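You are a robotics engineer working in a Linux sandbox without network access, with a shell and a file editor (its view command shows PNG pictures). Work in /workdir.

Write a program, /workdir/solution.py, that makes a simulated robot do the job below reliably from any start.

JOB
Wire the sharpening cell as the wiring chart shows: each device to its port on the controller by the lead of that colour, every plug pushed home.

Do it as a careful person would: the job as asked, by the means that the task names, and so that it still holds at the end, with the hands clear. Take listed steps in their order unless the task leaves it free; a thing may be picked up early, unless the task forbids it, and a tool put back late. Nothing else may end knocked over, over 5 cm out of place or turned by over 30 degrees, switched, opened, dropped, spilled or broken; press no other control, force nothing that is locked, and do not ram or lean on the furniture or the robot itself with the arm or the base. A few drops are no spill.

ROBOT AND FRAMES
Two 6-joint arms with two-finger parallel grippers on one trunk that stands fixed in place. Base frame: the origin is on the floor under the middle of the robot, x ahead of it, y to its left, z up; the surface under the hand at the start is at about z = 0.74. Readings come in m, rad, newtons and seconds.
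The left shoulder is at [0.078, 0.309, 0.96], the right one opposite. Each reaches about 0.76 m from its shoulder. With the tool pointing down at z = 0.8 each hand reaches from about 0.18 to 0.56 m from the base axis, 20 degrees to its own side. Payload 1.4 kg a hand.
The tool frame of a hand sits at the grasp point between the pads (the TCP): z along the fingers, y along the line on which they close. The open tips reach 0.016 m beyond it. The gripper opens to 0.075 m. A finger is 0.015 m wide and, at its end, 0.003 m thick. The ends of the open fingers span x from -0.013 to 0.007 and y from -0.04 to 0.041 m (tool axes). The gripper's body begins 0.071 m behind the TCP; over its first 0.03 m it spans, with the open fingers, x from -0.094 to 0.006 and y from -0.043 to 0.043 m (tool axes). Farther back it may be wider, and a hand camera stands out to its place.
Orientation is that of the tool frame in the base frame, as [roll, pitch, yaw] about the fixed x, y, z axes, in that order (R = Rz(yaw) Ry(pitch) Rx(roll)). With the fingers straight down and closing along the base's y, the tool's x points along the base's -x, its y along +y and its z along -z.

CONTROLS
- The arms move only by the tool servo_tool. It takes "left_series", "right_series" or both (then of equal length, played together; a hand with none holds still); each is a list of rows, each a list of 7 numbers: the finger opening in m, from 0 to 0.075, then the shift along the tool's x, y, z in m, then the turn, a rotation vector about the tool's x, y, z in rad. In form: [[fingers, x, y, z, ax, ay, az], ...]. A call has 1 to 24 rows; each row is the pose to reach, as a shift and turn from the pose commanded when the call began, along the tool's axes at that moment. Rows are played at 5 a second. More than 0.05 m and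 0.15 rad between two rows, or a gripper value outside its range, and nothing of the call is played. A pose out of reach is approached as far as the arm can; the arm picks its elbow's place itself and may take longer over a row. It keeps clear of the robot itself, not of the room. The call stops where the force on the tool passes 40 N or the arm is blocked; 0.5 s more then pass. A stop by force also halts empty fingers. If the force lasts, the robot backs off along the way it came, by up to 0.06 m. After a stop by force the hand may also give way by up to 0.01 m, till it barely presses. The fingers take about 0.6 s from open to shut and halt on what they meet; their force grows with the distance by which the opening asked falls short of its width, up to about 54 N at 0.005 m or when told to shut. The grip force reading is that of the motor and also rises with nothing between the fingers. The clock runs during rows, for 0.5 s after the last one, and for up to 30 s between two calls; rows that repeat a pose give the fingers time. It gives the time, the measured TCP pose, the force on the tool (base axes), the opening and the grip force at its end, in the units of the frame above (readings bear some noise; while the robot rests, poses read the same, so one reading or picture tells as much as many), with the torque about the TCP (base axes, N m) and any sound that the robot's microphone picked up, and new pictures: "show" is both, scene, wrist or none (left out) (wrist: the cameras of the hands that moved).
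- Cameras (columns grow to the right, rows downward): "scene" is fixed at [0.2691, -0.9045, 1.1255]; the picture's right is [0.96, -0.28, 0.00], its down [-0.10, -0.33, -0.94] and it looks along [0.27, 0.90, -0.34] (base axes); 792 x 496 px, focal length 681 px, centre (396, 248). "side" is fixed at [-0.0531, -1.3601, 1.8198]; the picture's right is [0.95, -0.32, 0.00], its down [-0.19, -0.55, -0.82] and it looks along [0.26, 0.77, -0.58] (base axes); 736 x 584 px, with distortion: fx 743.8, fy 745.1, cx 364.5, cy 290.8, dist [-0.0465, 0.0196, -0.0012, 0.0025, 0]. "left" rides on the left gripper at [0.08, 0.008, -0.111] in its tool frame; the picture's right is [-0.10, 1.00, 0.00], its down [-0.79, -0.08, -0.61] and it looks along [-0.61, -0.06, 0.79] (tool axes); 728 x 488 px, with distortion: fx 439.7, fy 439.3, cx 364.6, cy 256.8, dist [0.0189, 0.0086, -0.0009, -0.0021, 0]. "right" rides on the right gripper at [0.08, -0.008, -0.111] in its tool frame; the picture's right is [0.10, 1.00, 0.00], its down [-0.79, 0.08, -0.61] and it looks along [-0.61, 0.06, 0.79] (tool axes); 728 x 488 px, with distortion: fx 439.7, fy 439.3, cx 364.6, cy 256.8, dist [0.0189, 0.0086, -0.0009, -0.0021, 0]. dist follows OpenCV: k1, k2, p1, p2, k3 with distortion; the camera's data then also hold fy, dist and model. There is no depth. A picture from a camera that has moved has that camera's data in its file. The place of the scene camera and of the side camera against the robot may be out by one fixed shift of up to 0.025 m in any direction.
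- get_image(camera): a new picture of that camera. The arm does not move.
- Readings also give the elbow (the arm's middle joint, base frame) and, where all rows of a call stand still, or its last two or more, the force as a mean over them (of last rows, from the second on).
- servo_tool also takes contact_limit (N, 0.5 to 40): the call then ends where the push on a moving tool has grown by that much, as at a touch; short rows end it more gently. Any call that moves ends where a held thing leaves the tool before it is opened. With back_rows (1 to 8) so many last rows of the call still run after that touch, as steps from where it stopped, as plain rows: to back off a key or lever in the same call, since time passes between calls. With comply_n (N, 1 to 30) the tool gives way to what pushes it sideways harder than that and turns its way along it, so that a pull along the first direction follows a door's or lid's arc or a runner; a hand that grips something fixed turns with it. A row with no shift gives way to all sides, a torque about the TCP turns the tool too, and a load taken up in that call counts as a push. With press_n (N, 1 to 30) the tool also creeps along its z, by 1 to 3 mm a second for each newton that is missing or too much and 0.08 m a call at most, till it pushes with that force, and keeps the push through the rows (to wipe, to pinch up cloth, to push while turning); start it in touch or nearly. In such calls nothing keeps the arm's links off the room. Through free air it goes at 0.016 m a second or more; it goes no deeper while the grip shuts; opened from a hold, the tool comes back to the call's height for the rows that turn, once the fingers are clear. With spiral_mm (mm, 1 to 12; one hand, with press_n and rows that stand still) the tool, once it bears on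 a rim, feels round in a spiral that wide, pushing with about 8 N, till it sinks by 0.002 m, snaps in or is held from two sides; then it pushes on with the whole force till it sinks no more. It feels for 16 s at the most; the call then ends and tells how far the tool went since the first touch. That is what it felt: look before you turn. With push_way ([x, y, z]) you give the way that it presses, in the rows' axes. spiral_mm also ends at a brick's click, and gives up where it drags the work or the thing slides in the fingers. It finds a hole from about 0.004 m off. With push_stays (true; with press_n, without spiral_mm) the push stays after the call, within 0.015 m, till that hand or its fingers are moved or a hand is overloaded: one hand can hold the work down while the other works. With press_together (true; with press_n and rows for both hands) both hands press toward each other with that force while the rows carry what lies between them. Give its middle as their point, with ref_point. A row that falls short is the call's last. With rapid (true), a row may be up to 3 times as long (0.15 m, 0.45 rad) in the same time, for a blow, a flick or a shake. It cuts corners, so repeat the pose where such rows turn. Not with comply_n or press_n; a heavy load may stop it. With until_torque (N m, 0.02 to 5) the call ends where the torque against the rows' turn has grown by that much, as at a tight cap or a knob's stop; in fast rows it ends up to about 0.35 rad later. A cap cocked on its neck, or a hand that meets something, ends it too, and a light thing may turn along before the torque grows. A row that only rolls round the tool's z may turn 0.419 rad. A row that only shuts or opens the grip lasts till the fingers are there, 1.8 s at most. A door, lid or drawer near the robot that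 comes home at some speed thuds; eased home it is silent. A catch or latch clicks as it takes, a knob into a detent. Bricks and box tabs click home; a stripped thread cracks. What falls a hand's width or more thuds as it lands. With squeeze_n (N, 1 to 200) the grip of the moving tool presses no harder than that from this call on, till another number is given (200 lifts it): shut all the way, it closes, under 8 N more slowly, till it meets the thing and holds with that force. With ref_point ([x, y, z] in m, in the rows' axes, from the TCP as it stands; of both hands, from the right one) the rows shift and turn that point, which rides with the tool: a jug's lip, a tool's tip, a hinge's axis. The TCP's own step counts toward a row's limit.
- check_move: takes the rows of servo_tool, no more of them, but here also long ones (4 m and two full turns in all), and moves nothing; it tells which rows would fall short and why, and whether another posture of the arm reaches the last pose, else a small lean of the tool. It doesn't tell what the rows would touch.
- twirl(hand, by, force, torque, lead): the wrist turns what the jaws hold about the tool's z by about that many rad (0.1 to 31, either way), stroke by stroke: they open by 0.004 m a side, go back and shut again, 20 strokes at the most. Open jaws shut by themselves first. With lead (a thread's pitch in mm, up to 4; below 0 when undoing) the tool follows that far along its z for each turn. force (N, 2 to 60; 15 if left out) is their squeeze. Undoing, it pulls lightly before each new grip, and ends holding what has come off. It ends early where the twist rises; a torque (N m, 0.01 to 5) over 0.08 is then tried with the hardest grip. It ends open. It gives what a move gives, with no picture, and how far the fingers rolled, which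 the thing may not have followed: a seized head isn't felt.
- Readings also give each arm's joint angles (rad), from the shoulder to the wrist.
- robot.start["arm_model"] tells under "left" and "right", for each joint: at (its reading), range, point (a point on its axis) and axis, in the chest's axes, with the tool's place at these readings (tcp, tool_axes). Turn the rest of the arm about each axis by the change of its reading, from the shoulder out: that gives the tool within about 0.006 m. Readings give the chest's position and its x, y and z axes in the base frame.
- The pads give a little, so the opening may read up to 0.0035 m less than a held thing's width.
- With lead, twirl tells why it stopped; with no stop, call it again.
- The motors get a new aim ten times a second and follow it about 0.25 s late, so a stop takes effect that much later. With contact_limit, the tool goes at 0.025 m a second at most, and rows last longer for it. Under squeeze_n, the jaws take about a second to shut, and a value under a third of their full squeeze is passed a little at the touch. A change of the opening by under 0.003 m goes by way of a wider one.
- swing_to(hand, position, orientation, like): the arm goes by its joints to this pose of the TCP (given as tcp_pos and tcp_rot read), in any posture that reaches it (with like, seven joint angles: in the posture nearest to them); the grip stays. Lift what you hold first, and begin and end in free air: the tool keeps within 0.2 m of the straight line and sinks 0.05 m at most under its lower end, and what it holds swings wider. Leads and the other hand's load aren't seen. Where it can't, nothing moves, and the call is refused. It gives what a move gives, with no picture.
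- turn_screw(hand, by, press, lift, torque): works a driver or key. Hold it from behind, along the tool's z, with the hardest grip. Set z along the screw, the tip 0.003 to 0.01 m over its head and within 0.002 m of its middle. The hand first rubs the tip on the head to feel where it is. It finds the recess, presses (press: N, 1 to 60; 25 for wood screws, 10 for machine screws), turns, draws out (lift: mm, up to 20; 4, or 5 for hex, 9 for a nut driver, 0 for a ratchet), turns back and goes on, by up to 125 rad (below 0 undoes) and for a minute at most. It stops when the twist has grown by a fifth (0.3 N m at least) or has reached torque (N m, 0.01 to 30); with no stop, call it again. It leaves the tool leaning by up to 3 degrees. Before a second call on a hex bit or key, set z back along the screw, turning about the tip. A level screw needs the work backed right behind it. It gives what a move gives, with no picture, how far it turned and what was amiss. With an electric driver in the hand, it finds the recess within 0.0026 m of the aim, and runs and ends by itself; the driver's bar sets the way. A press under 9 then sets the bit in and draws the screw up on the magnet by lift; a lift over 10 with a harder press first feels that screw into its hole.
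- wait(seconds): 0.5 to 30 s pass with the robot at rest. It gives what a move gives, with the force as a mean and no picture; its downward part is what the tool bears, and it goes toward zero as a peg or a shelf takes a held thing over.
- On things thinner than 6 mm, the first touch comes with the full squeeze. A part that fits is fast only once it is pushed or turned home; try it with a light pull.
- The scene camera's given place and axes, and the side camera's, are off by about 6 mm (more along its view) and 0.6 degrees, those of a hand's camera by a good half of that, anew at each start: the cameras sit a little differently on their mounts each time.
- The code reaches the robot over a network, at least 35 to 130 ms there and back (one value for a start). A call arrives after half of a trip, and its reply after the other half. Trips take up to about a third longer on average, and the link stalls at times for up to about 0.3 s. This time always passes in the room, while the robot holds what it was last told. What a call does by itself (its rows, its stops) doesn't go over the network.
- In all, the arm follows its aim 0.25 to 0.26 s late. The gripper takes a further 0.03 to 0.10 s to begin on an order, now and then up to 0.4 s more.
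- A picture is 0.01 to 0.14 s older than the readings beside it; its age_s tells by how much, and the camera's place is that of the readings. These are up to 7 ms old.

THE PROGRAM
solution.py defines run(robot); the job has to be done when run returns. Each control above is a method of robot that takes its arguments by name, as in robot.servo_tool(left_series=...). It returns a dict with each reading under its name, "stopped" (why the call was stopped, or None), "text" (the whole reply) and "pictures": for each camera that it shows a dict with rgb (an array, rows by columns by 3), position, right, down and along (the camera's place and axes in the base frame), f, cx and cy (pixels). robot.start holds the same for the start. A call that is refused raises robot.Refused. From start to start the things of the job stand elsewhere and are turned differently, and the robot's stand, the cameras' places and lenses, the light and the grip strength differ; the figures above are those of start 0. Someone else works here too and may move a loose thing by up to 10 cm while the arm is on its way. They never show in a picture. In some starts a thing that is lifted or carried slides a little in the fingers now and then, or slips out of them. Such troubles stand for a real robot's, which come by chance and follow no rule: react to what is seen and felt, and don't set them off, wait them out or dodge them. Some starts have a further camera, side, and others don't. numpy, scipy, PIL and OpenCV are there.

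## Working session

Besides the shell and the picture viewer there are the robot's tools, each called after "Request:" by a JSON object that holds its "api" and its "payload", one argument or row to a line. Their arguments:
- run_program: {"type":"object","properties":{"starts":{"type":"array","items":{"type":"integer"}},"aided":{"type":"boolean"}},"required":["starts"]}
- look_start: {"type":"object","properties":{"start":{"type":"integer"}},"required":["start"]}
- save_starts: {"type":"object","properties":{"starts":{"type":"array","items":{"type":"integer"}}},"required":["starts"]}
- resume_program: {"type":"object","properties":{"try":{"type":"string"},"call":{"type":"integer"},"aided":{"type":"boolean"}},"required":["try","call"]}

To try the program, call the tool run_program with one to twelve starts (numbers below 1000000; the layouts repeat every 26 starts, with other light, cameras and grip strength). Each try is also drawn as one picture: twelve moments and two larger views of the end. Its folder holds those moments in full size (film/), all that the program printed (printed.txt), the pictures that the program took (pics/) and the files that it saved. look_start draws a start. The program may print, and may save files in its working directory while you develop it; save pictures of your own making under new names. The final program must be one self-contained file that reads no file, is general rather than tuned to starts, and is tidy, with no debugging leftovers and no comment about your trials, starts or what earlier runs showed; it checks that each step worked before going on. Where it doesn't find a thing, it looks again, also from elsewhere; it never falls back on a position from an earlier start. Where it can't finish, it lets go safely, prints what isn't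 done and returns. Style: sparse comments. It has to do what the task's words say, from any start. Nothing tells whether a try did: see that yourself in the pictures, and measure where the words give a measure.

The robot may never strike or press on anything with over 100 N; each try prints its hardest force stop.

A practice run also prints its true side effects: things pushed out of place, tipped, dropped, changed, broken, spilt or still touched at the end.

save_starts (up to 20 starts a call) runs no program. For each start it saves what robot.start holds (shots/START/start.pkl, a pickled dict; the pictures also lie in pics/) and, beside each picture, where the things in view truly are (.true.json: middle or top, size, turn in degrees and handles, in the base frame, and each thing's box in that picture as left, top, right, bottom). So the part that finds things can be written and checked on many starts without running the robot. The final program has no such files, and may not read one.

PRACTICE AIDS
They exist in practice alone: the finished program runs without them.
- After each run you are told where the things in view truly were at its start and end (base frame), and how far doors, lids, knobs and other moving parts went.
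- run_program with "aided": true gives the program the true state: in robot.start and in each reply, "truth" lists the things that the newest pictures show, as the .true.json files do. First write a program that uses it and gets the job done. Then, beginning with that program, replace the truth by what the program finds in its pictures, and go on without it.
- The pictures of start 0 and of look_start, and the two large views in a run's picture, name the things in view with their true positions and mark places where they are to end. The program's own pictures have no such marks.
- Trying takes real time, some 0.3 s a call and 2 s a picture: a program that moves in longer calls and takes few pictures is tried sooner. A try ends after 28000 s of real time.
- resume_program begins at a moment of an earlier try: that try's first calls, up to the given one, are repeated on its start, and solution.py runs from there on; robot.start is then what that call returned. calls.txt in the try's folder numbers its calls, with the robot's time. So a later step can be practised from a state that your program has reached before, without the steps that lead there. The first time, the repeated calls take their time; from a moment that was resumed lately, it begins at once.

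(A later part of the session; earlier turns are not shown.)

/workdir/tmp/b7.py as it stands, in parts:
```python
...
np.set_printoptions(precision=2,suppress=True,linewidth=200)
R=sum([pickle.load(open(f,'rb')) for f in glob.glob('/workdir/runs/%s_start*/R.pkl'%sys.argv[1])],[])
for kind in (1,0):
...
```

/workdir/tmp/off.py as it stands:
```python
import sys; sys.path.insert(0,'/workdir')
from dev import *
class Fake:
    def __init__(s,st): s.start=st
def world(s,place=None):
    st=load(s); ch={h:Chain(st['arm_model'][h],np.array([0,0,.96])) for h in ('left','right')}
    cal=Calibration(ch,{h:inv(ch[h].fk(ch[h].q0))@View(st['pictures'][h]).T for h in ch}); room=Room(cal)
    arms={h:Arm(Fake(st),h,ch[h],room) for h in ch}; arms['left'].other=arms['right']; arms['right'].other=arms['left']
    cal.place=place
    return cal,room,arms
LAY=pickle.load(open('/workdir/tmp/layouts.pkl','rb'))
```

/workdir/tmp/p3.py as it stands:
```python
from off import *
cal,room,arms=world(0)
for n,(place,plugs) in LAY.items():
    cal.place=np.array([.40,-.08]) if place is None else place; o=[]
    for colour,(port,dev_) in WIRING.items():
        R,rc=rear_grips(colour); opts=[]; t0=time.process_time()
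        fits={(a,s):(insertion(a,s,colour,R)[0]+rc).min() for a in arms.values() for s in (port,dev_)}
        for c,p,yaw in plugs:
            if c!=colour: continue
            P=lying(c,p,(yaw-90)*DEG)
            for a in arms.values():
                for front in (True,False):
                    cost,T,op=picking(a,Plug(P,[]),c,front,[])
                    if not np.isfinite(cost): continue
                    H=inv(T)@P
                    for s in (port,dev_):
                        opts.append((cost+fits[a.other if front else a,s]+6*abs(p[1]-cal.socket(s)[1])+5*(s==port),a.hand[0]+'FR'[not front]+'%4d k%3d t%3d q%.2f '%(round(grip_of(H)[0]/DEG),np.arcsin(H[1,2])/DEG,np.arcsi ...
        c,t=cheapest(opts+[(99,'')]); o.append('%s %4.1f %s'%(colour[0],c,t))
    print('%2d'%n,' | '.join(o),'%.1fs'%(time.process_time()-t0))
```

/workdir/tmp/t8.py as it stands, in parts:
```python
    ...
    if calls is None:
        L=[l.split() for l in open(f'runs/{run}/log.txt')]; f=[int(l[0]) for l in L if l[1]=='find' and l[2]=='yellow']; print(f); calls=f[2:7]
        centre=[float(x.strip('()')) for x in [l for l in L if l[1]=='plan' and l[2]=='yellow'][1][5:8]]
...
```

```bash
cd /workdir && sed -i 's/picking(a,Plug(P,\[\]),c,front,\[\])/picking(a,Plug(P,[]),c,front)/; s/+5\*(s==port)/+6*(s!=port)/; s/a.hand\[0\]+.FR.\[not front\]+.*$/a.hand[0]+"FR"[not front]+" pick %.1f q%.2f "%(cost,a.postures(T)[2])+"DP"[s==port]))/' tmp/p3.py && cd tmp && python3 p3.py
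```

```text
 0 g  1.2 rF pick 1.0 q1.80 P | y  1.6 rF pick 1.0 q1.61 P | b  2.8 lF pick 1.8 q1.37 P | r  2.0 rF pick 1.0 q1.64 P 0.3s
 1 g  2.4 rF pick 1.3 q1.14 P | y  1.5 rF pick 1.1 q1.14 P | b  5.4 lF pick 5.0 q1.05 P | r  3.2 rF pick 1.0 q1.42 P 0.2s
 2 g  4.1 lF pick 3.9 q0.91 P | y  2.4 lF pick 1.7 q1.01 P | b  4.6 lF pick 2.7 q1.15 P | r  2.1 rF pick 1.4 q1.15 P 0.4s
 3 g  3.3 rF pick 2.9 q1.02 P | y  3.0 lF pick 2.5 q1.06 P | b  5.1 lF pick 2.7 q1.09 P | r  3.2 rF pick 1.7 q1.46 P 0.3s
 4 g  1.5 rF pick 1.0 q1.68 P | y  1.5 rF pick 1.0 q1.38 P | b  2.3 lF pick 1.8 q1.21 P | r  1.6 rF pick 1.0 q1.96 P 0.3s
 5 g  1.2 rF pick 1.0 q1.29 P | y  1.5 lF pick 1.0 q1.31 P | b  3.5 lF pick 2.2 q1.78 P | r  1.5 rF pick 1.3 q1.17 P 0.4s
 6 g  2.1 rF pick 1.6 q1.04 P | y  2.2 lF pick 1.1 q1.16 P | b  3.6 lF pick 2.7 q1.05 P | r  2.0 rF pick 1.6 q1.21 P 0.4s
 7 g  2.1 rF pick 1.0 q1.62 P | y  1.3 rF pick 1.0 q1.34 P | b  3.3 lF pick 2.3 q1.63 P | r  1.7 rF pick 1.0 q1.26 P 0.3s
 8 g  1.2 rF pick 1.0 q1.45 P | y  3.2 lF pick 1.6 q1.55 P | b  2.9 lF pick 1.7 q1.23 P | r  3.9 rF pick 1.2 q1.52 P 0.3s
 9 g  2.4 rF pick 2.2 q1.06 P | y  1.5 lF pick 1.0 q1.23 P | b  3.7 lF pick 2.7 q1.07 P | r  3.0 rF pick 1.4 q1.16 P 0.3s
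10 g  1.4 lF pick 1.2 q1.21 P | y  1.9 lF pick 1.3 q1.15 P | b  3.5 lF pick 2.5 q1.54 P | r  3.0 rF pick 1.4 q1.10 P 0.3s
11 g  1.4 lF pick 1.0 q1.64 P | y  1.5 rF pick 1.0 q1.31 P | b  3.5 lF pick 1.5 q1.68 P | r  1.9 rF pick 1.2 q1.22 P 0.3s
12 g  1.4 rF pick 1.0 q1.70 P | y  2.0 rF pick 1.2 q1.21 P | b  3.4 lF pick 2.0 q1.12 P | r  5.3 rR pick 4.3 q1.16 P 0.3s
13 g  1.3 lF pick 1.2 q1.12 P | y  2.0 lF pick 1.2 q1.11 P | b  5.3 lF pick 3.1 q1.35 P | r  2.3 rF pick 1.3 q1.49 P 0.4s
14 g  1.2 rF pick 1.0 q1.37 P | y  1.9 rF pick 1.0 q1.22 P | b  3.8 lF pick 2.3 q1.19 P | r  6.0 rF pick 2.1 q1.11 P 0.2s
15 g  1.4 rF pick 1.0 q1.44 P | y  1.5 rF pick 1.2 q1.13 P | b  2.2 lF pick 2.1 q1.19 P | r  2.2 rF pick 1.4 q1.10 P 0.3s
16 g  1.4 lF pick 1.0 q1.21 P | y  2.4 lF pick 1.3 q1.42 P | b  4.0 lF pick 2.2 q1.51 P | r  2.4 rF pick 1.3 q1.20 P 0.3s
17 g  1.7 rF pick 1.3 q1.17 P | y  1.8 rF pick 1.4 q1.10 P | b  4.1 lF pick 2.6 q1.10 P | r  2.4 rF pick 1.1 q1.22 P 0.3s
18 g  2.0 rF pick 1.0 q1.33 P | y  3.2 lF pick 2.8 q1.01 P | b  3.7 lF pick 1.5 q1.50 P | r  3.4 rF pick 1.3 q1.27 P 0.3s
19 g  1.4 lF pick 1.0 q1.36 P | y  2.0 lF pick 1.0 q1.40 P | b  3.2 lF pick 2.8 q1.06 P | r  3.2 rF pick 1.3 q1.47 P 0.3s
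20 g  3.4 rF pick 3.3 q0.91 P | y  2.4 rF pick 2.2 q1.19 P | b  4.3 lF pick 1.8 q1.18 P | r  2.9 rF pick 1.1 q1.64 P 0.4s
21 g  1.6 lF pick 1.2 q1.24 P | y  2.5 lF pick 1.6 q1.18 P | b  5.1 lF pick 3.2 q1.04 P | r  1.3 rF pick 1.1 q1.14 P 0.4s
22 g  1.3 lF pick 1.0 q1.19 P | y  1.8 lF pick 1.0 q1.55 P | b  5.4 lF pick 2.9 q1.10 P | r  3.0 rF pick 1.3 q1.50 P 0.3s
23 g  1.5 rF pick 1.2 q1.22 P | y  1.4 lF pick 1.0 q1.27 P | b  3.0 lF pick 2.2 q1.23 P | r  2.4 rF pick 1.0 q1.74 P 0.4s
24 g  3.5 rF pick 3.1 q0.97 P | y  2.4 lF pick 1.9 q0.97 P | b  3.6 lF pick 2.0 q1.12 P | r  2.5 rF pick 1.1 q1.14 P 0.3s
25 g  1.6 lF pick 1.3 q1.18 P | y  1.6 lF pick 1.3 q1.20 P | b  4.2 lF pick 3.0 q0.98 P | r  2.8 rF pick 2.7 q1.04 P 0.3s
```

Request:
{"api": "run_program", "payload": {
  "starts": [2,12,8,9,10,11,13,14,15,16,17,18],
  "aided": true
}}

```text
start 2: the program ran to its end; ended at 1391 s after 963 calls; force stops 0; side effects: none; picture: runs/030_start2/film.png
truly, at the start (base frame, m): blue lead middle [0.663, 0.201, 0.742]; blue plug middle [0.601, 0.308, 0.745], turned -116.0 degrees; blue plug middle [0.541, 0.182, 0.745], turned -116.0 degrees; yellow lead middle [0.703, 0.089, 0.745]; yellow plug middle [0.606, 0.106, 0.746], turned -78.0 degrees; yellow plug middle [0.634, -0.031, 0.746], turned -78.0 degrees; green lead middle [0.706, -0.071, 0.743]; green plug middle [0.604, 0.018, 0.746], turned -80.0 degrees; green plug middle [0.629, -0.12, 0.746], turned -80.0 degrees; red lead middle [0.711, -0.227, 0.743]; red plug middle [0.581, -0.181, 0.746], turned -60.0 degrees; red plug middle [0.651, -0.302, 0.746], turned -60.0 degrees
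truly, at the end (base frame, m): blue lead middle [0.428, 0.228, 0.87]; blue plug middle [0.405, 0.34, 0.784], turned 1.0 degrees; blue plug middle [0.405, 0.125, 0.784], turned -179.0 degrees; yellow lead middle [0.372, 0.095, 0.816]; yellow plug middle [0.405, -0.001, 0.782], turned -37.0 degrees; yellow plug middle [0.405, 0.22, 0.782], turned 81.0 degrees; green lead middle [0.356, -0.079, 0.817]; green plug middle [0.405, -0.18, 0.782], turned -180.0 degrees; green plug middle [0.405, 0.041, 0.782], turned -142.0 degrees; red lead middle [0.436, -0.208, 0.812]; red plug middle [0.406, -0.086, 0.787], turned -23.0 degrees; red plug middle [0.405, -0.301, 0.784], turned 0.0 degrees; door lever middle [0.139, 0.672, 1.021], turned to -0.0 degrees (shut 0.0, open 40.0)
truly, parts that move: door lever turns from 0 (shut) to 40 (open) degrees: -0 at the start, -0 to -0 on the way, -0 at the end
plugged: ['2', '3', 'CAM', 'MOTOR', 'camera', 'lamp', 'relay', 'sensor']

start 12: the program ran to its end; ended at 2068 s after 1530 calls; force stops 0; side effects: none; picture: runs/030_start12/film.png
truly, at the start (base frame, m): blue lead middle [0.723, 0.125, 0.742]; blue plug middle [0.637, 0.214, 0.745], turned -102.0 degrees; blue plug middle [0.609, 0.077, 0.745], turned -102.0 degrees; yellow lead middle [0.693, -0.033, 0.743]; yellow plug middle [0.58, 0.024, 0.746], turned -82.0 degrees; yellow plug middle [0.6, -0.114, 0.746], turned -82.0 degrees; green lead middle [0.627, -0.205, 0.743]; green plug middle [0.514, -0.148, 0.746], turned -83.0 degrees; green plug middle [0.531, -0.287, 0.746], turned -83.0 degrees; red lead middle [0.68, -0.394, 0.743]; red plug middle [0.556, -0.398, 0.746], turned -54.0 degrees; red plug middle [0.638, -0.511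, 0.746], turned -54.0 degrees
truly, at the end (base frame, m): blue lead middle [0.422, 0.07, 0.798]; blue plug middle [0.405, 0.19, 0.784], turned 0.0 degrees; blue plug middle [0.404, -0.025, 0.785], turned -178.0 degrees; yellow lead middle [0.444, -0.056, 0.823]; yellow plug middle [0.405, 0.07, 0.782], turned 80.0 degrees; yellow plug middle [0.405, -0.151, 0.782], turned -89.0 degrees; green lead middle [0.457, -0.214, 0.838]; green plug middle [0.405, -0.109, 0.782], turned -25.0 degrees; green plug middle [0.405, -0.33, 0.783], turned 170.0 degrees; red lead middle [0.433, -0.346, 0.809]; red plug middle [0.405, -0.235, 0.784], turned 19.0 degrees; red plug middle [0.404, -0.45, 0.784], turned 180.0 degrees
truly, parts that move: door lever turns from 0 (shut) to 40 (open) degrees: -0 at the start, -0 to -0 on the way, -0 at the end
plugged: ['2', '3', 'CAM', 'MOTOR', 'camera', 'lamp', 'relay', 'sensor']

start 8: the program ran to its end; ended at 1902 s after 1409 calls; force stops 0; side effects: none; picture: runs/030_start8/film.png
truly, at the start (base frame, m): blue lead middle [0.641, 0.09, 0.744]; blue plug middle [0.592, 0.21, 0.745], turned -127.0 degrees; blue plug middle [0.523, 0.089, 0.745], turned -127.0 degrees; yellow lead middle [0.673, 0.082, 0.743]; yellow plug middle [0.56, 0.149, 0.746], turned -92.0 degrees; yellow plug middle [0.575, 0.006, 0.747], turned -86.0 degrees; green lead middle [0.639, -0.057, 0.743]; green plug middle [0.513, -0.045, 0.746], turned -61.0 degrees; green plug middle [0.58, -0.169, 0.746], turned -63.0 degrees; red lead middle [0.658, -0.376, 0.743]; red plug middle [0.562, -0.298, 0.746], turned -95.0 degrees; red plug middle [0.549, -0.437, 0.746], turned -95.0 degrees; door lever middle [0.139, 0.622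, 1.021], turned to -0.0 degrees (shut 0.0, open 40.0)
truly, at the end (base frame, m): blue lead middle [0.432, 0.185, 0.814]; blue plug middle [0.405, 0.29, 0.784], turned -1.0 degrees; blue plug middle [0.405, 0.075, 0.784], turned 180.0 degrees; yellow lead middle [0.38, 0.08, 0.824]; yellow plug middle [0.405, 0.17, 0.782], turned -130.0 degrees; yellow plug middle [0.405, -0.051, 0.782], turned -125.0 degrees; green lead middle [0.388, -0.134, 0.803]; green plug middle [0.405, -0.23, 0.782], turned 90.0 degrees; green plug middle [0.405, -0.009, 0.782], turned -141.0 degrees; red lead middle [0.412, -0.25, 0.798]; red plug middle [0.405, -0.136, 0.785], turned -29.0 degrees; red plug middle [0.405, -0.35, 0.784], turned -99.0 degrees; door lever middle [0.139, 0.622, 1.021], turned to -0.0 degrees (shut 0.0, open 40.0)
truly, parts that move: door lever turns from 0 (shut) to 40 (open) degrees: -0 at the start, -0 to -0 on the way, -0 at the end; socket switch turns from -7 (shut) to 7 (open) degrees: -7 at the start, -7 to -7 on the way, -7 at the end; second socket switch turns from -7 (shut) to 7 (open) degrees: 7 at the start, 7 to 7 on the way, 7 at the end
plugged: ['2', '3', 'CAM', 'MOTOR', 'camera', 'lamp', 'relay', 'sensor']

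start 9: the program ran to its end; ended at 1037 s after 769 calls; force stops 0; side effects: none; picture: runs/030_start9/film.png
truly, at the start (base frame, m): blue lead middle [0.711, 0.321, 0.742]; blue plug middle [0.588, 0.334, 0.745], turned -62.0 degrees; blue plug middle [0.654, 0.211, 0.745], turned -62.0 degrees; yellow lead middle [0.652, 0.005, 0.743]; yellow plug middle [0.607, 0.123, 0.746], turned -125.0 degrees; yellow plug middle [0.526, 0.009, 0.746], turned -126.0 degrees; green lead middle [0.714, -0.12, 0.744]; green plug middle [0.621, -0.034, 0.746], turned -86.0 degrees; green plug middle [0.631, -0.174, 0.746], turned -86.0 degrees; red lead middle [0.664, -0.252, 0.743]; red plug middle [0.545, -0.218, 0.746], turned -72.0 degrees; red plug middle [0.588, -0.351, 0.746], turned -72.0 degrees
truly, at the end (base frame, m): blue lead middle [0.441, 0.173, 0.856]; blue plug middle [0.405, 0.29, 0.784], turned 1.0 degrees; blue plug middle [0.405, 0.075, 0.784], turned -179.0 degrees; yellow lead middle [0.419, 0.06, 0.862]; yellow plug middle [0.405, 0.17, 0.782], turned -130.0 degrees; yellow plug middle [0.405, -0.051, 0.782], turned -168.0 degrees; green lead middle [0.407, -0.101, 0.828]; green plug middle [0.405, -0.23, 0.782], turned 100.0 degrees; green plug middle [0.405, -0.009, 0.782], turned -143.0 degrees; red lead middle [0.409, -0.229, 0.814]; red plug middle [0.404, -0.35, 0.784], turned 0.0 degrees; red plug middle [0.405, -0.136, 0.784], turned -82.0 degrees; door lever middle [0.139, 0.622, 1.021], turned to -0.0 degrees (shut 0.0, open 40.0)
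truly, parts that move: door lever turns from 0 (shut) to 40 (open) degrees: -0 at the start, -0 to -0 on the way, -0 at the end
plugged: ['2', '3', 'CAM', 'MOTOR', 'camera', 'lamp', 'relay', 'sensor']

start 10: the program ran to its end; ended at 1241 s after 904 calls; force stops 0; side effects: none; picture: runs/030_start10/film.png
truly, at the start (base frame, m): blue lead middle [0.646, 0.191, 0.742]; blue plug middle [0.577, 0.295, 0.745], turned -112.0 degrees; blue plug middle [0.524, 0.165, 0.745], turned -112.0 degrees; yellow lead middle [0.69, 0.05, 0.744]; yellow plug middle [0.597, 0.094, 0.746], turned -92.0 degrees; yellow plug middle [0.592, -0.046, 0.746], turned -92.0 degrees; green lead middle [0.65, -0.046, 0.743]; green plug middle [0.544, 0.022, 0.746], turned -89.0 degrees; green plug middle [0.546, -0.118, 0.746], turned -89.0 degrees; red lead middle [0.669, -0.202, 0.743]; red plug middle [0.545, -0.203, 0.746], turned -55.0 degrees; red plug middle [0.625, -0.318, 0.746], turned -55.0 degrees
truly, at the end (base frame, m): blue lead middle [0.405, 0.207, 0.861]; blue plug middle [0.405, 0.34, 0.784], turned 1.0 degrees; blue plug middle [0.405, 0.125, 0.784], turned -179.0 degrees; yellow lead middle [0.408, 0.096, 0.819]; yellow plug middle [0.405, -0.001, 0.782], turned -98.0 degrees; yellow plug middle [0.405, 0.22, 0.782], turned 92.0 degrees; green lead middle [0.451, -0.065, 0.832]; green plug middle [0.405, 0.041, 0.782], turned -70.0 degrees; green plug middle [0.405, -0.18, 0.782], turned 37.0 degrees; red lead middle [0.413, -0.226, 0.807]; red plug middle [0.405, -0.301, 0.784], turned -90.0 degrees; red plug middle [0.404, -0.086, 0.784], turned -110.0 degrees; door lever middle [0.139, 0.672, 1.021], turned to -0.0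 degrees (shut 0.0, open 40.0)
truly, parts that move: door lever turns from 0 (shut) to 40 (open) degrees: -0 at the start, -0 to -0 on the way, -0 at the end; socket switch turns from -7 (shut) to 7 (open) degrees: -7 at the start, -7 to -7 on the way, -7 at the end
plugged: ['2', '3', 'CAM', 'MOTOR', 'camera', 'lamp', 'relay', 'sensor']

start 11: the program crashed; ended at 1000 s after 733 calls; force stops 0; side effects: none; picture: runs/030_start11/film.png
truly, at the start (base frame, m): blue lead middle [0.626, 0.296, 0.742]; blue plug middle [0.533, 0.379, 0.745], turned -97.0 degrees; blue plug middle [0.516, 0.24, 0.745], turned -97.0 degrees; yellow lead middle [0.649, -0.018, 0.744]; yellow plug middle [0.54, 0.012, 0.746], turned -78.0 degrees; yellow plug middle [0.569, -0.125, 0.746], turned -78.0 degrees; green lead middle [0.565, -0.011, 0.743]; green plug middle [0.45, 0.042, 0.746], turned -81.0 degrees; green plug middle [0.472, -0.096, 0.746], turned -81.0 degrees; red lead middle [0.746, -0.248, 0.745]; red plug middle [0.624, -0.221, 0.746], turned -68.0 degrees; red plug middle [0.677, -0.351, 0.746], turned -68.0 degrees
truly, at the end (base frame, m): blue lead middle [0.387, 0.2, 0.82]; blue plug middle [0.355, 0.075, 0.784], turned -180.0 degrees; blue plug middle [0.355, 0.29, 0.784], turned 1.0 degrees; yellow lead middle [0.401, 0.051, 0.819]; yellow plug middle [0.355, 0.17, 0.782], turned 89.0 degrees; yellow plug middle [0.355, -0.051, 0.782], turned -151.0 degrees; green lead middle [0.402, -0.115, 0.833]; green plug middle [0.355, -0.009, 0.782], turned -11.0 degrees; green plug middle [0.355, -0.23, 0.782], turned 30.0 degrees; red lead middle [0.391, -0.245, 0.8]; red plug middle [0.355, -0.135, 0.784], turned -22.0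 degrees; red plug middle [0.356, -0.351, 0.785], turned -88.0 degrees; door lever middle [0.089, 0.622, 1.021], turned to -0.0 degrees (shut 0.0, open 40.0)
truly, parts that move: door lever turns from 0 (shut) to 40 (open) degrees: -0 at the start, -0 to -0 on the way, -0 at the end
Traceback (most recent call last):
  File "solution.py", line 2060, in run
    job.wire()
    ~~~~~~~~^^
  File "solution.py", line 2050, in wire
    self.inspect()
    ~~~~~~~~~~~~^^
  File "solution.py", line 2016, in inspect
    view = self.look_at([self.cal.socket(name) + 0.015 * EZ for name in doubted], 0.24, views, 40 * DEG)
  File "solution.py", line 1862, in look_at
    arm.travel(T)
    ~~~~~~~~~~^^^
  File "solution.py", line 871, in travel
    raise Setback('the %s arm was stopped on its way' % self.hand)
<run_path>.Setback: the left arm was stopped on its way

start 13: the program ran to its end; ended at 1750 s after 1166 calls; force stops 1, the hardest at 40 N; side effects: none; picture: runs/030_start13/film.png
truly, at the start (base frame, m): blue lead middle [0.613, 0.422, 0.742]; blue plug middle [0.491, 0.445, 0.745], turned -67.0 degrees; blue plug middle [0.547, 0.317, 0.745], turned -67.0 degrees; yellow lead middle [0.695, 0.134, 0.744]; yellow plug middle [0.573, 0.142, 0.746], turned -60.0 degrees; yellow plug middle [0.642, 0.021, 0.746], turned -60.0 degrees; green lead middle [0.663, -0.015, 0.743]; green plug middle [0.57, 0.071, 0.746], turned -99.0 degrees; green plug middle [0.548, -0.068, 0.746], turned -99.0 degrees; red lead middle [0.639, -0.295, 0.743]; red plug middle [0.543, -0.217, 0.746], turned -95.0 degrees; red plug middle [0.531, -0.357, 0.746], turned -95.0 degrees
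truly, at the end (base frame, m): blue lead middle [0.42, 0.261, 0.804]; blue plug middle [0.405, 0.341, 0.785], turned 0.0 degrees; blue plug middle [0.405, 0.125, 0.784], turned -179.0 degrees; yellow lead middle [0.4, 0.112, 0.872]; yellow plug middle [0.405, -0.001, 0.782], turned -35.0 degrees; yellow plug middle [0.405, 0.22, 0.783], turned 176.0 degrees; green lead middle [0.447, -0.06, 0.806]; green plug middle [0.405, 0.041, 0.782], turned -51.0 degrees; green plug middle [0.405, -0.18, 0.783], turned 91.0 degrees; red lead middle [0.429, -0.215, 0.805]; red plug middle [0.405, -0.3, 0.784], turned -180.0 degrees; red plug middle [0.405, -0.085, 0.784], turned -99.0 degrees
truly, parts that move: door lever turns from 0 (shut) to 40 (open) degrees: -0 at the start, -0 to -0 on the way, -0 at the end
plugged: ['2', '3', 'CAM', 'MOTOR', 'camera', 'lamp', 'relay', 'sensor']

start 14: the program ran to its end; ended at 2027 s after 1280 calls; force stops 0; side effects: wc blue lead b is still touched; wc blue lead is still touched; picture: runs/030_start14/film.png
truly, at the start (base frame, m): blue lead middle [0.713, 0.153, 0.742]; blue plug middle [0.607, 0.219, 0.745], turned -87.0 degrees; blue plug middle [0.614, 0.079, 0.745], turned -87.0 degrees; yellow lead middle [0.711, -0.146, 0.745]; yellow plug middle [0.613, -0.067, 0.746], turned -95.0 degrees; yellow plug middle [0.6, -0.206, 0.746], turned -95.0 degrees; green lead middle [0.671, -0.168, 0.743]; green plug middle [0.556, -0.115, 0.746], turned -81.0 degrees; green plug middle [0.578, -0.253, 0.746], turned -81.0 degrees; red lead middle [0.73, -0.449, 0.743]; red plug middle [0.672, -0.339, 0.746], turned -118.0 degrees; red plug middle [0.606, -0.463, 0.746], turned -118.0 degrees
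truly, at the end (base frame, m): blue lead middle [0.398, -0.336, 0.915]; blue plug middle [0.51, -0.299, 0.762], turned 26.0 degrees; blue plug middle [0.312, -0.329, 1.025], turned 174.0 degrees; yellow lead middle [0.389, -0.055, 0.825]; yellow plug middle [0.405, 0.07, 0.782], turned 106.0 degrees; yellow plug middle [0.405, -0.151, 0.783], turned -99.0 degrees; green lead middle [0.413, -0.181, 0.808]; green plug middle [0.405, -0.109, 0.782], turned -13.0 degrees; green plug middle [0.405, -0.33, 0.782], turned 4.0 degrees; red lead middle [0.469, -0.266, 0.772]; red plug middle [0.406, -0.236, 0.784], turned -51.0 degrees; red plug middle [0.466, -0.222, 0.746], turned -23.0 degrees; door lever middle [0.139, 0.522, 1.021], turned to -0.0 degrees (shut 0.0, open 40.0)
truly, parts that move: door lever turns from 0 (shut) to 40 (open) degrees: -0 at the start, -0 to -0 on the way, -0 at the end
plugged: ['2', '3', 'MOTOR', 'lamp', 'sensor']

start 15: the program crashed; ended at 1318 s after 857 calls; force stops 1, the hardest at 40 N; side effects: none; picture: runs/030_start15/film.png
truly, at the start (base frame, m): blue lead middle [0.713, 0.139, 0.744]; blue plug middle [0.616, 0.217, 0.745], turned -94.0 degrees; blue plug middle [0.606, 0.077, 0.745], turned -94.0 degrees; yellow lead middle [0.625, 0.077, 0.744]; yellow plug middle [0.511, 0.13, 0.746], turned -81.0 degrees; yellow plug middle [0.533, -0.008, 0.746], turned -80.0 degrees; green lead middle [0.622, -0.024, 0.743]; green plug middle [0.537, 0.069, 0.746], turned -104.0 degrees; green plug middle [0.503, -0.067, 0.746], turned -104.0 degrees; red lead middle [0.722, -0.336, 0.743]; red plug middle [0.638, -0.242, 0.746], turned -103.0 degrees; red plug middle [0.606, -0.378, 0.746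], turned -103.0 degrees
truly, at the end (base frame, m): blue lead middle [0.423, 0.177, 0.776]; blue plug middle [0.539, 0.135, 0.745], turned -134.0 degrees; blue plug middle [0.348, 0.13, 0.775], turned -133.0 degrees; yellow lead middle [0.392, 0.045, 0.806]; yellow plug middle [0.355, 0.17, 0.782], turned 130.0 degrees; yellow plug middle [0.355, -0.051, 0.782], turned -149.0 degrees; green lead middle [0.374, -0.126, 0.824]; green plug middle [0.355, -0.009, 0.782], turned -10.0 degrees; green plug middle [0.355, -0.23, 0.782], turned 104.0 degrees; red lead middle [0.339, -0.265, 0.807]; red plug middle [0.355, -0.136, 0.784], turned -19.0 degrees; red plug middle [0.356, -0.351, 0.784], turned 41.0 degrees
truly, parts that move: socket switch turns from -7 (shut) to 7 (open) degrees: -7 at the start, -7 to -7 on the way, -7 at the end; second socket switch turns from -7 (shut) to 7 (open) degrees: 7 at the start, 7 to 7 on the way, 7 at the end; door lever turns from 0 (shut) to 40 (open) degrees: -0 at the start, -0 to -0 on the way, -0 at the end
Traceback (most recent call last):
  File "solution.py", line 2060, in run
    job.wire()
    ~~~~~~~~^^
  File "solution.py", line 2050, in wire
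    self.inspect()
    ~~~~~~~~~~~~^^
  File "solution.py", line 2016, in inspect
    view = self.look_at([self.cal.socket(name) + 0.015 * EZ for name in doubted], 0.24, views, 40 * DEG)
  File "solution.py", line 1862, in look_at
    arm.travel(T)
    ~~~~~~~~~~^^^
  File "solution.py", line 871, in travel
    raise Setback('the %s arm was stopped on its way' % self.hand)
<run_path>.Setback: the right arm was stopped on its way

start 16: the program ran to its end; ended at 1861 s after 1430 calls; force stops 0; side effects: none; picture: runs/030_start16/film.png
truly, at the start (base frame, m): blue lead middle [0.667, 0.379, 0.742]; blue plug middle [0.561, 0.444, 0.745], turned -87.0 degrees; blue plug middle [0.568, 0.304, 0.745], turned -87.0 degrees; yellow lead middle [0.652, 0.138, 0.743]; yellow plug middle [0.529, 0.163, 0.746], turned -67.0 degrees; yellow plug middle [0.582, 0.033, 0.746], turned -66.0 degrees; green lead middle [0.659, 0.083, 0.744]; green plug middle [0.535, 0.091, 0.746], turned -61.0 degrees; green plug middle [0.603, -0.031, 0.746], turned -58.0 degrees; red lead middle [0.656, -0.147, 0.743]; red plug middle [0.535, -0.12, 0.746], turned -69.0 degrees; red plug middle [0.587, -0.25, 0.746], turned -69.0 degrees
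truly, at the end (base frame, m): blue lead middle [0.387, 0.228, 0.823]; blue plug middle [0.405, 0.125, 0.784], turned -179.0 degrees; blue plug middle [0.405, 0.339, 0.784], turned 179.0 degrees; yellow lead middle [0.37, 0.108, 0.83]; yellow plug middle [0.405, -0.001, 0.782], turned -37.0 degrees; yellow plug middle [0.405, 0.22, 0.782], turned 81.0 degrees; green lead middle [0.491, -0.018, 0.792]; green plug middle [0.405, 0.041, 0.784], turned -70.0 degrees; green plug middle [0.462, -0.109, 0.746], turned 113.0 degrees; red lead middle [0.434, -0.215, 0.796]; red plug middle [0.405, -0.3, 0.784], turned -159.0 degrees; red plug middle [0.405, -0.086, 0.785], turned -155.0 degrees; door lever middle [0.139, 0.672, 1.021], turned to -0.0 degrees (shut 0.0, open 40.0)
truly, parts that move: door lever turns from 0 (shut) to 40 (open) degrees: -0 at the start, -0 to -0 on the way, -0 at the end
plugged: ['2', '3', 'CAM', 'MOTOR', 'camera', 'relay', 'sensor']

start 17: the program ran to its end; ended at 2282 s after 1377 calls; force stops 1, the hardest at 40 N; side effects: wc yellow lead a on the floor; wc yellow lead b on the floor; picture: runs/030_start17/film.png
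truly, at the start (base frame, m): blue lead middle [0.72, 0.19, 0.742]; blue plug middle [0.666, 0.259, 0.745], turned -123.0 degrees; blue plug middle [0.589, 0.142, 0.745], turned -123.0 degrees; yellow lead middle [0.671, -0.041, 0.743]; yellow plug middle [0.591, 0.065, 0.747], turned -112.0 degrees; yellow plug middle [0.557, -0.069, 0.746], turned -115.0 degrees; green lead middle [0.673, -0.014, 0.744]; green plug middle [0.545, -0.001, 0.746], turned -64.0 degrees; green plug middle [0.608, -0.116, 0.746], turned -66.0 degrees; red lead middle [0.703, -0.305, 0.743]; red plug middle [0.605, -0.23, 0.746], turned -93.0 degrees; red plug middle [0.597, -0.369, 0.746], turned -93.0 degrees; door lever middle [0.139, 0.572, 1.021], turned to -0.0 degrees (shut 0.0, open 40.0)
truly, at the end (base frame, m): blue lead middle [0.43, 0.125, 0.817]; blue plug middle [0.404, 0.239, 0.784], turned -180.0 degrees; blue plug middle [0.405, 0.025, 0.784], turned 179.0 degrees; yellow lead middle [0.257, 0.141, 0.01]; yellow plug middle [0.251, 0.07, 0.006], turned -112.0 degrees; yellow plug middle [0.243, 0.068, 0.044], turned -101.0 degrees; green lead middle [0.443, -0.157, 0.8]; green plug middle [0.405, -0.059, 0.782], turned -13.0 degrees; green plug middle [0.405, -0.28, 0.783], turned -166.0 degrees; red lead middle [0.443, -0.298, 0.79]; red plug middle [0.405, -0.185, 0.784], turned -42.0 degrees; red plug middle [0.405, -0.4, 0.784], turned -10.0 degrees; door lever middle [0.139, 0.572, 1.021], turned to -0.0 degrees (shut 0.0, open 40.0)
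truly, parts that move: door lever turns from 0 (shut) to 40 (open) degrees: -0 at the start, -0 to -0 on the way, -0 at the end; door turns from 0 (shut) to 100 (open) degrees: 0 at the start, 0 to 0 on the way, 0 at the end
plugged: ['2', 'CAM', 'MOTOR', 'camera', 'lamp', 'relay']

start 18: the program ran to its end; ended at 2263 s after 1745 calls; force stops 0; side effects: none; picture: runs/030_start18/film.png
truly, at the start (base frame, m): blue lead middle [0.647, 0.319, 0.742]; blue plug middle [0.556, 0.403, 0.745], turned -99.0 degrees; blue plug middle [0.535, 0.265, 0.745], turned -99.0 degrees; yellow lead middle [0.705, 0.058, 0.744]; yellow plug middle [0.646, 0.116, 0.746], turned -113.0 degrees; yellow plug middle [0.59, -0.012, 0.746], turned -113.0 degrees; green lead middle [0.68, -0.183, 0.743]; green plug middle [0.634, -0.066, 0.746], turned -125.0 degrees; green plug middle [0.554, -0.18, 0.746], turned -125.0 degrees; red lead middle [0.69, -0.35, 0.743]; red plug middle [0.605, -0.26, 0.746], turned -103.0 degrees; red plug middle [0.574, -0.396, 0.746], turned -103.0 degrees
truly, at the end (base frame, m): blue lead middle [0.367, 0.202, 0.843]; blue plug middle [0.405, 0.289, 0.784], turned -180.0 degrees; blue plug middle [0.404, 0.075, 0.785], turned -179.0 degrees; yellow lead middle [0.373, 0.083, 0.813]; yellow plug middle [0.405, 0.17, 0.782], turned -1.0 degrees; yellow plug middle [0.405, -0.051, 0.783], turned -169.0 degrees; green lead middle [0.386, -0.112, 0.829]; green plug middle [0.405, -0.23, 0.782], turned 103.0 degrees; green plug middle [0.405, -0.009, 0.782], turned -146.0 degrees; red lead middle [0.488, -0.225, 0.763]; red plug middle [0.572, -0.278, 0.747], turned 98.0 degrees; red plug middle [0.547, -0.133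, 0.747], turned -158.0 degrees; door lever middle [0.139, 0.622, 1.021], turned to -0.0 degrees (shut 0.0, open 40.0)
truly, parts that move: door lever turns from 0 (shut) to 40 (open) degrees: -0 at the start, -0 to -0 on the way, -0 at the end
plugged: ['2', '3', 'CAM', 'camera', 'lamp', 'sensor']
```

```bash
cd /workdir; cat > ev.py <<'E'
import sys,re,glob
# ev.py RUN [starts]: one line per event
pat=re.compile(r'SETBACK|RETAKE|DONE|NOT SEATED|END|recover|!.*(block|force|REFUSED|reach|left the)|lay down|shift|order')
for d in sorted(glob.glob('/workdir/runs/%s_start*'%sys.argv[1]),key=lambda d:int(d.split('start')[-1])):
    if len(sys.argv)>2 and d.split('start')[-1] not in sys.argv[2:]: continue
    o=[]
    for l in open(d+'/log.txt'):
        if not pat.search(l): continue
        w=l.split(); t=' '.join(w[1:])
        if w[1]=='DONE': t='+'+w[2][0]+':'+w[3]
        elif w[1]=='END': t='END '+re.search("'wall': \d+",l).group(0)
        elif w[1]=='order': t=''.join(x[0] for x in re.findall(r"'(\w+)'",l)[:4])
        elif w[1]=='shift': t='TOW'
        elif w[1]=='lay': t='lay'
        else: t=re.sub(r'SETBACK (\w)\w+',r'X\1',t); t=re.sub(r'\b(the|plug|red|green|blue|yellow|servo_tool) ?','',t)[:60].replace('{}','')
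        o.append(w[0]+' '+t.strip())
    print(d.split('/')[-1]+':',' | '.join(o))
E
python3 ev.py 030
```

```text
030_start2: 33 ygbr | 99 +y:3 | 171 +y:sensor | 247 +g:2 | 270 Xg is not between fingers | 354 +g:lamp | 372 Xb is not between fingers | 448 +b:CAM | 540 +b:camera | 609 +r:MOTOR | 674 Xr is not seen in fingers | 674 lay | 694 Xr is no longer where it was | 713 Xr is no longer where it was | 727 TOW | 796 Xr hands cannot pass | 796 lay | 824 Xr is not between fingers | 839 Xr is no longer where it was | 852 TOW | 951 +r:relay | 963 END 'wall': 2482
030_start8: 33 bygr | 113 +b:CAM | 139 Xb is not between fingers | 148 Xb lies badly for hands | 160 TOW | 182 Xb is no longer where it was | 193 TOW | 262 Xb is not seen in fingers | 262 lay | 320 Xb fingers do not get down to | 333 TOW | 420 +b:camera | 492 +y:3 | 526 ! stopped in row 3 (right hand): held thing left tool; comma | 526 RETAKE right arm was stopped on its way | 612 +y:sensor | 666 RETAKE hands did not meet to pass | 932 Xg did not go into 2 | 932 lay | 1028 +g:2 | 1153 +g:lamp | 1247 +r:MOTOR | 1301 RETAKE hands did not meet to pass | 1397 +r:relay | 1409 END 'wall': 3404
030_start9: 33 gybr | 98 +g:2 | 217 +g:lamp | 295 +y:3 | 375 +y:sensor | 474 +b:CAM | 589 +b:camera | 665 +r:MOTOR | 757 +r:relay | 769 END 'wall': 2357
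030_start10: 33 ygbr | 181 +y:3 | 254 +y:sensor | 329 +g:2 | 394 +g:lamp | 515 +b:CAM | 536 Xb is not between fingers | 634 +b:camera | 707 +r:MOTOR | 736 Xr hands cannot pass | 736 lay | 758 Xr is not between fingers | 782 Xr is not between fingers | 795 TOW | 890 +r:relay | 904 END 'wall': 2416
030_start11: 33 ygbr | 131 +y:3 | 212 +y:sensor | 282 +g:2 | 353 +g:lamp | 423 +b:CAM | 433 Xb lies badly for hands | 447 TOW | 562 +b:camera | 631 +r:MOTOR | 727 +r:relay | 732 ! None {'left hand out of reach': "row 6 (row 6: arm would m
030_start12: 33 gybr | 94 +g:2 | 260 +g:lamp | 326 ! stopped in row 3 (left hand): arm was blocked; commanded p | 327 ! stopped in row 12 (left hand): arm was blocked; commanded | 357 ! stopped in row 3 (left hand): arm was blocked; commanded p | 358 ! stopped in row 12 (left hand): arm was blocked; commanded | 376 +y:3 | 435 RETAKE hands did not meet to pass | 511 +y:sensor | 541 Xb is not between fingers | 572 Xb is not between fingers | 603 Xb is not between fingers | 617 TOW | 696 RETAKE hands did not meet to pass | 720 RETAKE hands did not meet to pass | 746 RETAKE hands did not meet to pass | 751 Xb hands cannot pass | 751 lay | 836 RETAKE hands did not meet to pass | 912 +b:CAM | 952 RETAKE right arm was stopped on its way | 975 RETAKE hands did not meet to pass | 1031 RETAKE hands did not meet to pass | 1064 RETAKE hands did not meet to pass | 1099 RETAKE hands did not meet to pass | 1104 Xb hands cannot pass | 1104 lay | 1198 +b:camera | 1246 RETAKE hands did not meet to pass | 1271 RETAKE hands did not meet to pass | 1330 RETAKE hands did not meet to pass | 1365 RETAKE hands did not meet to pass | 1421 +r:MOTOR | 1517 +r:relay | 1530 END 'wall': 3451
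030_start13: 33 ygbr | 99 +y:3 | 174 +y:sensor | 247 +g:2 | 342 +g:lamp | 417 +b:CAM | 488 Xb is not seen in fingers | 488 lay | 521 RETAKE has shifted in fingers | 522 Xb hands cannot pass | 522 lay | 549 RETAKE left arm cannot reach a pose | 552 RETAKE has shifted in fingers | 558 RETAKE other hand does not make out | 562 Xb hands cannot pass | 562 lay | 579 TOW | 643 Xb is not seen in fingers | 643 lay | 723 +b:camera | 724 ! stopped in row 1 (left hand): force on tool passed its lim | 818 +r:MOTOR | 828 Xr lies badly for hands | 841 TOW | 897 Xr hands cannot pass | 897 lay | 932 Xr fingers do not get down to | 945 TOW | 1013 RETAKE hands did not meet to pass | 1040 RETAKE hands did not meet to pass | 1149 +r:relay | 1166 END 'wall': 3006
030_start14: 33 ygbr | 100 +y:3 | 171 +y:sensor | 250 +g:2 | 367 +g:lamp | 384 Xb is not between fingers | 402 Xb is not between fingers | 420 Xb is not between fingers | 433 TOW | 472 Xb is not between fingers | 499 Xb is not between fingers | 521 Xb is not between fingers | 534 TOW | 563 Xb is not between fingers | 639 +r:MOTOR | 732 +r:relay | 766 Xb is not between fingers | 816 Xb is not between fingers | 816 lay | 845 Xb is no longer where it was | 857 TOW | 892 Xb is no longer where it was | 915 Xb is no longer where it was | 949 Xb fingers do not get down to | 957 Xb right arm was stopped on its way | 994 Xb fingers do not get down to | 1001 Xb right arm was stopped on its way | 1013 Xb is no longer where it was | 1025 Xb right arm was stopped on its way | 1038 Xb lies badly for hands | 1050 TOW | 1065 Xb lies badly for hands | 1072 Xb right arm was stopped on its way | 1089 Xb lies badly for hands | 1103 TOW | 1119 Xb lies badly for hands | 1131 TOW | 1148 Xb lies badly for hands | 1162 TOW | 1188 Xb is no longer where it was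 | 1204 Xb is no longer where it was | 1225 Xb is not between fingers | 1238 TOW | 1262 Xb is no longer where it was | 1279 NOT SEATED relay | 1280 END 'wall': 3708
030_start15: 33 bygr | 47 Xb is not between fingers | 62 Xb is not between fingers | 81 Xb is not between fingers | 94 TOW | 124 Xb is not between fingers | 143 Xb is not between fingers | 165 Xb is not between fingers | 178 TOW | 213 Xb is not between fingers | 287 +y:3 | 352 +y:sensor | 420 +g:2 | 476 Xg left arm cannot reach a pose | 476 lay | 508 ! stopped in row 5 (left hand): force on tool passed its lim | 508 Xg left arm was stopped on its way | 539 Xg fingers do not get down to | 548 ! None {'left hand out of reach': "row 11 (row 11: arm would | 549 Xg left arm was stopped on its way | 648 +g:lamp | 728 +r:MOTOR | 844 +r:relay | 855 ! REFUSED swing_to it found no way re; nothing moved
030_start16: 33 gybr | 108 +g:2 | 288 ! stopped in row 3 (left hand): arm was blocked; commanded p | 294 ! stopped in row 2 (left hand): arm was blocked (hand on som | 304 +g:lamp | 399 +y:3 | 503 +y:sensor | 608 +b:CAM | 639 Xb is not between fingers | 650 Xb is no longer where it was | 761 +b:camera | 802 RETAKE hands did not meet to pass | 837 RETAKE hands did not meet to pass | 953 +r:MOTOR | 986 Xr fingers do not get down to | 999 TOW | 1039 Xr fingers do not get down to | 1052 TOW | 1085 Xr fingers do not get down to | 1098 TOW | 1413 +r:relay | 1429 NOT SEATED lamp | 1430 END 'wall': 3297
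030_start17: 33 brgy | 47 Xb is not between fingers | 66 Xb is not between fingers | 81 Xb is not between fingers | 95 TOW | 177 +b:CAM | 266 +b:camera | 350 +r:MOTOR | 379 RETAKE other hand does not make out | 453 +r:relay | 528 +g:2 | 640 +g:lamp | 706 +y:3 | 718 Xy lies badly for hands | 731 TOW | 761 ! stopped in row 9 (right hand): arm was blocked; commanded | 761 Xy right arm was stopped on its way | 768 Xy right arm was stopped on its way | 780 TOW | 795 Xy is no longer where it was | 820 Xy fingers do not get down to | 827 Xy right arm was stopped on its way | 834 Xy right arm was stopped on its way | 846 NOT SEATED 3 | 875 Xy fingers do not get down to | 882 Xy right arm was stopped on its way | 904 Xy fingers do not get down to | 917 TOW | 945 ! stopped in row 1 (right hand): force on tool passed its li | 949 ! stopped in row 5 (right hand): held thing left tool; comma | 949 RETAKE right arm was stopped on its way | 949 Xy is not between fingers | 982 Xy fingers do not get down to | 996 TOW | 1033 Xy right arm was stopped on its way | 1045 Xy cable is not in sight | 1075 Xy right arm was stopped on its way | 1099 Xy right arm was stopped on its way | 1123 Xy right arm was stopped on its way | 1135 Xy cable is not in sight | 1166 Xy right arm was stopped on its way | 1193 Xy right arm was stopped on its way | 1205 Xy cable is not in sight | 1238 Xy right arm was stopped on its way | 1266 Xy right arm was stopped on its way | 1292 Xy right arm was stopped on its way | 1304 Xy cable is not in sight | 1330 Xy right arm was stopped on its way | 1354 Xy right arm was stopped on its way | 1366 Xy cable is not in sight | 1377 END 'wall': 3469
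030_start18: 33 gybr | 105 +g:2 | 155 RETAKE hands did not meet to pass | 214 +g:lamp | 231 Xy is not between fingers | 303 +y:3 | 353 RETAKE hands did not meet to pass | 380 ! stopped in row 16 (right hand): arm was blocked; commanded | 380 Xy right arm was stopped on its way | 380 lay | 530 +y:sensor | 692 +b:CAM | 749 RETAKE hands did not meet to pass | 784 RETAKE hands did not meet to pass | 819 RETAKE hands did not meet to pass | 824 Xb hands cannot pass | 824 lay | 892 RETAKE hands did not meet to pass | 927 RETAKE hands did not meet to pass | 962 RETAKE hands did not meet to pass | 967 Xb hands cannot pass | 967 lay | 1001 Xb fingers do not get down to | 1014 TOW | 1062 Xb fingers do not get down to | 1075 TOW | 1155 RETAKE hands did not meet to pass | 1190 RETAKE hands did not meet to pass | 1301 +b:camera | 1365 RETAKE hands did not meet to pass | 1400 RETAKE hands did not meet to pass | 1727 Xr did not go into MOTOR | 1727 lay | 1745 END 'wall': 3729/workdir/ev.py:11: SyntaxWarning: invalid escape sequence '\d'
  elif w[1]=='END': t='END '+re.search("'wall': \d+",l).group(0)
```

```bash
cd /workdir && sed -i "s/re.search(\"'wall'/re.search(r\"'wall'/" ev.py; for s in 15 17 14 12 2 10; do echo == $s; grep -B5 -E "SETBACK.*not between" runs/030_start$s/log.txt | grep -E " (aim|low|touch|shut) " | cut -c1-135 | head -12; done
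```

```text
== 15
  39 aim 1.82 [phi 120.0 psi 180 s 11.0 off 3.6 y 0.0] skew -2.155e-16 tilt -7.017e-15 q2 1.18
  42 low (-0.785 0.360 -0.444) 0.98 0 TRUE (-11.7 -4.2 -0.4) tilt 90 yaw -94.0
  46 touch (-0.613 -0.039 0.865)
  47 shut left [phi 119.8 psi 180 s 11.7 off 4.5 y 0.1] 0.0003 None
  57 aim 1.52 [phi 115.0 psi 180 s 11.0 off 3.5 y -0.0] skew -1.608e-16 tilt -7.017e-15 q2 1.29
  59 low (-0.4 3.1 -0.4) 1.00 0 TRUE (-11.4 -4.1 -0.4) tilt 90 yaw -94.0
  61 touch (-1.4 0.3 0.6)
  62 shut left [phi 114.6 psi -180 s 12.5 off 4.1 y -0.2] 0.0001 None
  72 aim 3.70 [phi 120.0 psi 180 s 11.0 off 3.5 y 2.5] skew -13.00 tilt -9.699e-15 q2 1.18
  76 low (-0.6 2.4 -0.5) 0.96 0.02222 TRUE (-11.6 -2.2 -0.5) tilt 90 yaw -96.0
  80 touch (0.750 0.144 0.817)
  81 shut left [phi 120.3 psi -180 s 10.2 off 4.4 y 2.1] 0 None
== 17
  39 aim 2.52 [phi 130.0 psi 180 s 11.0 off 3.7 y 0.0] skew -4.44e-16 tilt -7.017e-15 q2 1.16
  42 low (-0.1 2.9 -0.7) 0.98 0 TRUE (-1.5 2.2 -0.7) tilt 90 yaw -123.0
  46 touch (0.758 0.230 0.699)
  47 shut left [phi 129.4 psi -179 s 10.6 off 4.3 y -1.0] 0 None
  57 aim 5.13 [phi 115.0 psi 180 s 11.0 off 3.1 y 4.8] skew -26.00 tilt -1.188e-14 q2 1.06
  61 low (0.989 0.744 -0.290) 0.96 0.01961 TRUE (3.5 0.6 -0.3) tilt 90 yaw -123.0
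  65 touch (0.475 0.197 0.769)
  66 shut left [phi 114.8 psi -179 s 10.7 off 3.8 y 4.1] 0.0001 None
  76 aim 4.06 [phi 125.0 psi 180 s 11.0 off 3.6 y -2.5] skew 13.00 tilt -3.975e-15 q2 1.10
  78 low (-0.5 4.7 -0.7) 0.93 0.06977 TRUE (-2.0 -0.5 -0.7) tilt 90 yaw -123.0
  80 touch (1.1 0.3 0.8)
  81 shut left [phi 125.1 psi -180 s 10.3 off 4.4 y -3.2] 0 None
== 14
 377 aim 2.26 [phi 115.0 psi 180 s 11.0 off 3.4 y 2.5] skew -13.00 tilt -9.699e-15 q2 1.41
 379 low (-1.2 -1.5 -0.4) 1.00 0 TRUE (-14.3 -2.5 -0.4) tilt 90 yaw -87.0
 383 touch (0.0 -0.1 1.3)
 384 shut left [phi 115.1 psi 180 s 11.0 off 4.7 y 2.6] 0 None
 394 aim 4.64 [phi 120.0 psi 180 s 11.0 off 3.3 y 4.8] skew -26.00 tilt -1.188e-14 q2 1.22
 396 low (-2.1 -1.0 -0.4) 1.00 0 TRUE (-14.5 0.6 -0.4) tilt 90 yaw -87.0
 401 touch (1.3 -0.9 0.7)
 402 shut left [phi 120.6 psi -180 s 9.7 off 4.0 y 5.2] 0 None
 413 aim 4.07 [phi 125.0 psi 180 s 11.0 off 3.6 y -2.5] skew 13.00 tilt -3.975e-15 q2 0.88
 415 low (-3.3 -3.9 -0.8) 0.98 0.02326 TRUE (-16.3 -7.9 -0.8) tilt 90 yaw -80.0
 419 touch (-2.9 1.6 -0.9)
 420 shut left [phi 124.4 psi -179 s 13.6 off 2.6 y -5.1] 0 None
== 12
 520 aim 1.77 [phi 120.0 psi 180 s 11.0 off 3.6 y 0.0] skew -4.392e-16 tilt -7.017e-15 q2 1.23
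 529 low (-1.6 -2.7 -0.4) 0.98 0 TRUE (-18.1 -0.3 -0.4) tilt 90 yaw -102.0
 540 touch (1.1 3.3 -0.4)
 541 shut left [phi 120.2 psi -179 s 10.6 off 3.3 y -3.6] 0.0003 None
 551 aim 3.16 [phi 120.0 psi 180 s 11.0 off 3.5 y 2.5] skew -13.00 tilt -9.699e-15 q2 1.13
 560 low (-1.6 -0.0 -0.3) 0.93 0.02273 TRUE (-16.3 1.1 -0.3) tilt 90 yaw -102.0
 571 touch (0.2 2.5 0.5)
 572 shut left [phi 120.2 psi -180 s 11.3 off 4.0 y -0.0] 0 None
 582 aim 2.17 [phi 125.0 psi 180 s 11.0 off 3.7 y -0.0] skew 1.707e-15 tilt -7.017e-15 q2 1.17
 591 low (-0.385 0.814 -0.453) 0.95 0 TRUE (-17.3 0.5 -0.5) tilt 90 yaw -111.0
 602 touch (-0.5 4.6 -1.4)
 603 shut left [phi 125.0 psi -179 s 13.1 off 2.3 y -4.2] 0.0001 None
== 2
 257 aim 1.66 [phi -125.0 psi -0 s 11.5 off 0.0 y 0.0] skew 1.762e-16 tilt -12.47 q2 1.26
 265 low (0.6 -1.4 -0.5) 0.81 0.19 TRUE (-8.9 -4.3 4.8) tilt 90 yaw 158.0
 269 touch (1.3 0.1 0.4)
 270 shut left [phi -124.8 psi -0 s 12.0 off 0.0 y 1.3] 0 None
 364 aim 2.43 [phi 115.0 psi 180 s 11.0 off 3.4 y 2.5] skew -13.00 tilt -9.699e-15 q2 1.23
 366 low (-0.6 1.3 -0.4) 0.96 0.02083 TRUE (-9.9 3.5 -0.4) tilt 90 yaw -116.0
 371 touch (-0.725 -0.377 -0.257)
 372 shut left [phi 114.5 psi -179 s 11.6 off 3.1 y 3.1] 0 None
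 811 aim 5.47 [phi -75.0 psi 135 s -7.5 off -0.0 y 0.0] skew -1.031e-16 tilt -1.20 q2 1.11
 818 low (-1.6 -0.2 0.1) 0.87 0.12 TRUE (-14.4 0.7 7.9) tilt 90 yaw -78.0
 823 touch (0.1 -0.0 -1.0)
 824 shut right [phi -74.9 psi 135 s -7.3 off 1.0 y -0.0] 0.0001 None
== 10
 527 aim 4.11 [phi 120.0 psi 180 s 11.0 off 0.0 y 0.0] skew -9.444e-16 tilt -6.987e-15 q2 1.25
 532 low (4.7 16.1 -1.6) 0.78 0.16 TRUE (4.2 12.3 7.0) tilt 90 yaw 170.0
 535 touch (-0.793 0.515 -0.511)
 536 shut left [phi 119.9 psi -180 s 11.4 off -0.6 y 0.8] 0 None
 751 aim 4.32 [phi 115.0 psi -165 s 9.9 off 4.6 y -3.5] skew 13.00 tilt 9.84 q2 1.30
 753 low (-0.1 1.6 -0.6) 0.98 0.01961 TRUE (0.3 8.2 -0.6) tilt 73 yaw 166.0
 757 touch (0.9 1.2 0.5)
 758 shut left [phi 114.9 psi -165 s 11.1 off 5.3 y -4.6] 0.0001 None
 771 aim 5.20 [phi 115.0 psi -165 s 9.9 off 4.5 y -3.4] skew 13.00 tilt 9.65 q2 1.04
 776 low (-0.258 0.315 -0.691) 0.98 0.01923 TRUE (-0.0 7.8 -0.6) tilt 74 yaw 160.0
 781 touch (-0.155 -0.048 0.607)
 782 shut left [phi 114.6 psi -165 s 9.7 off 5.0 y -3.3] 0 None
```

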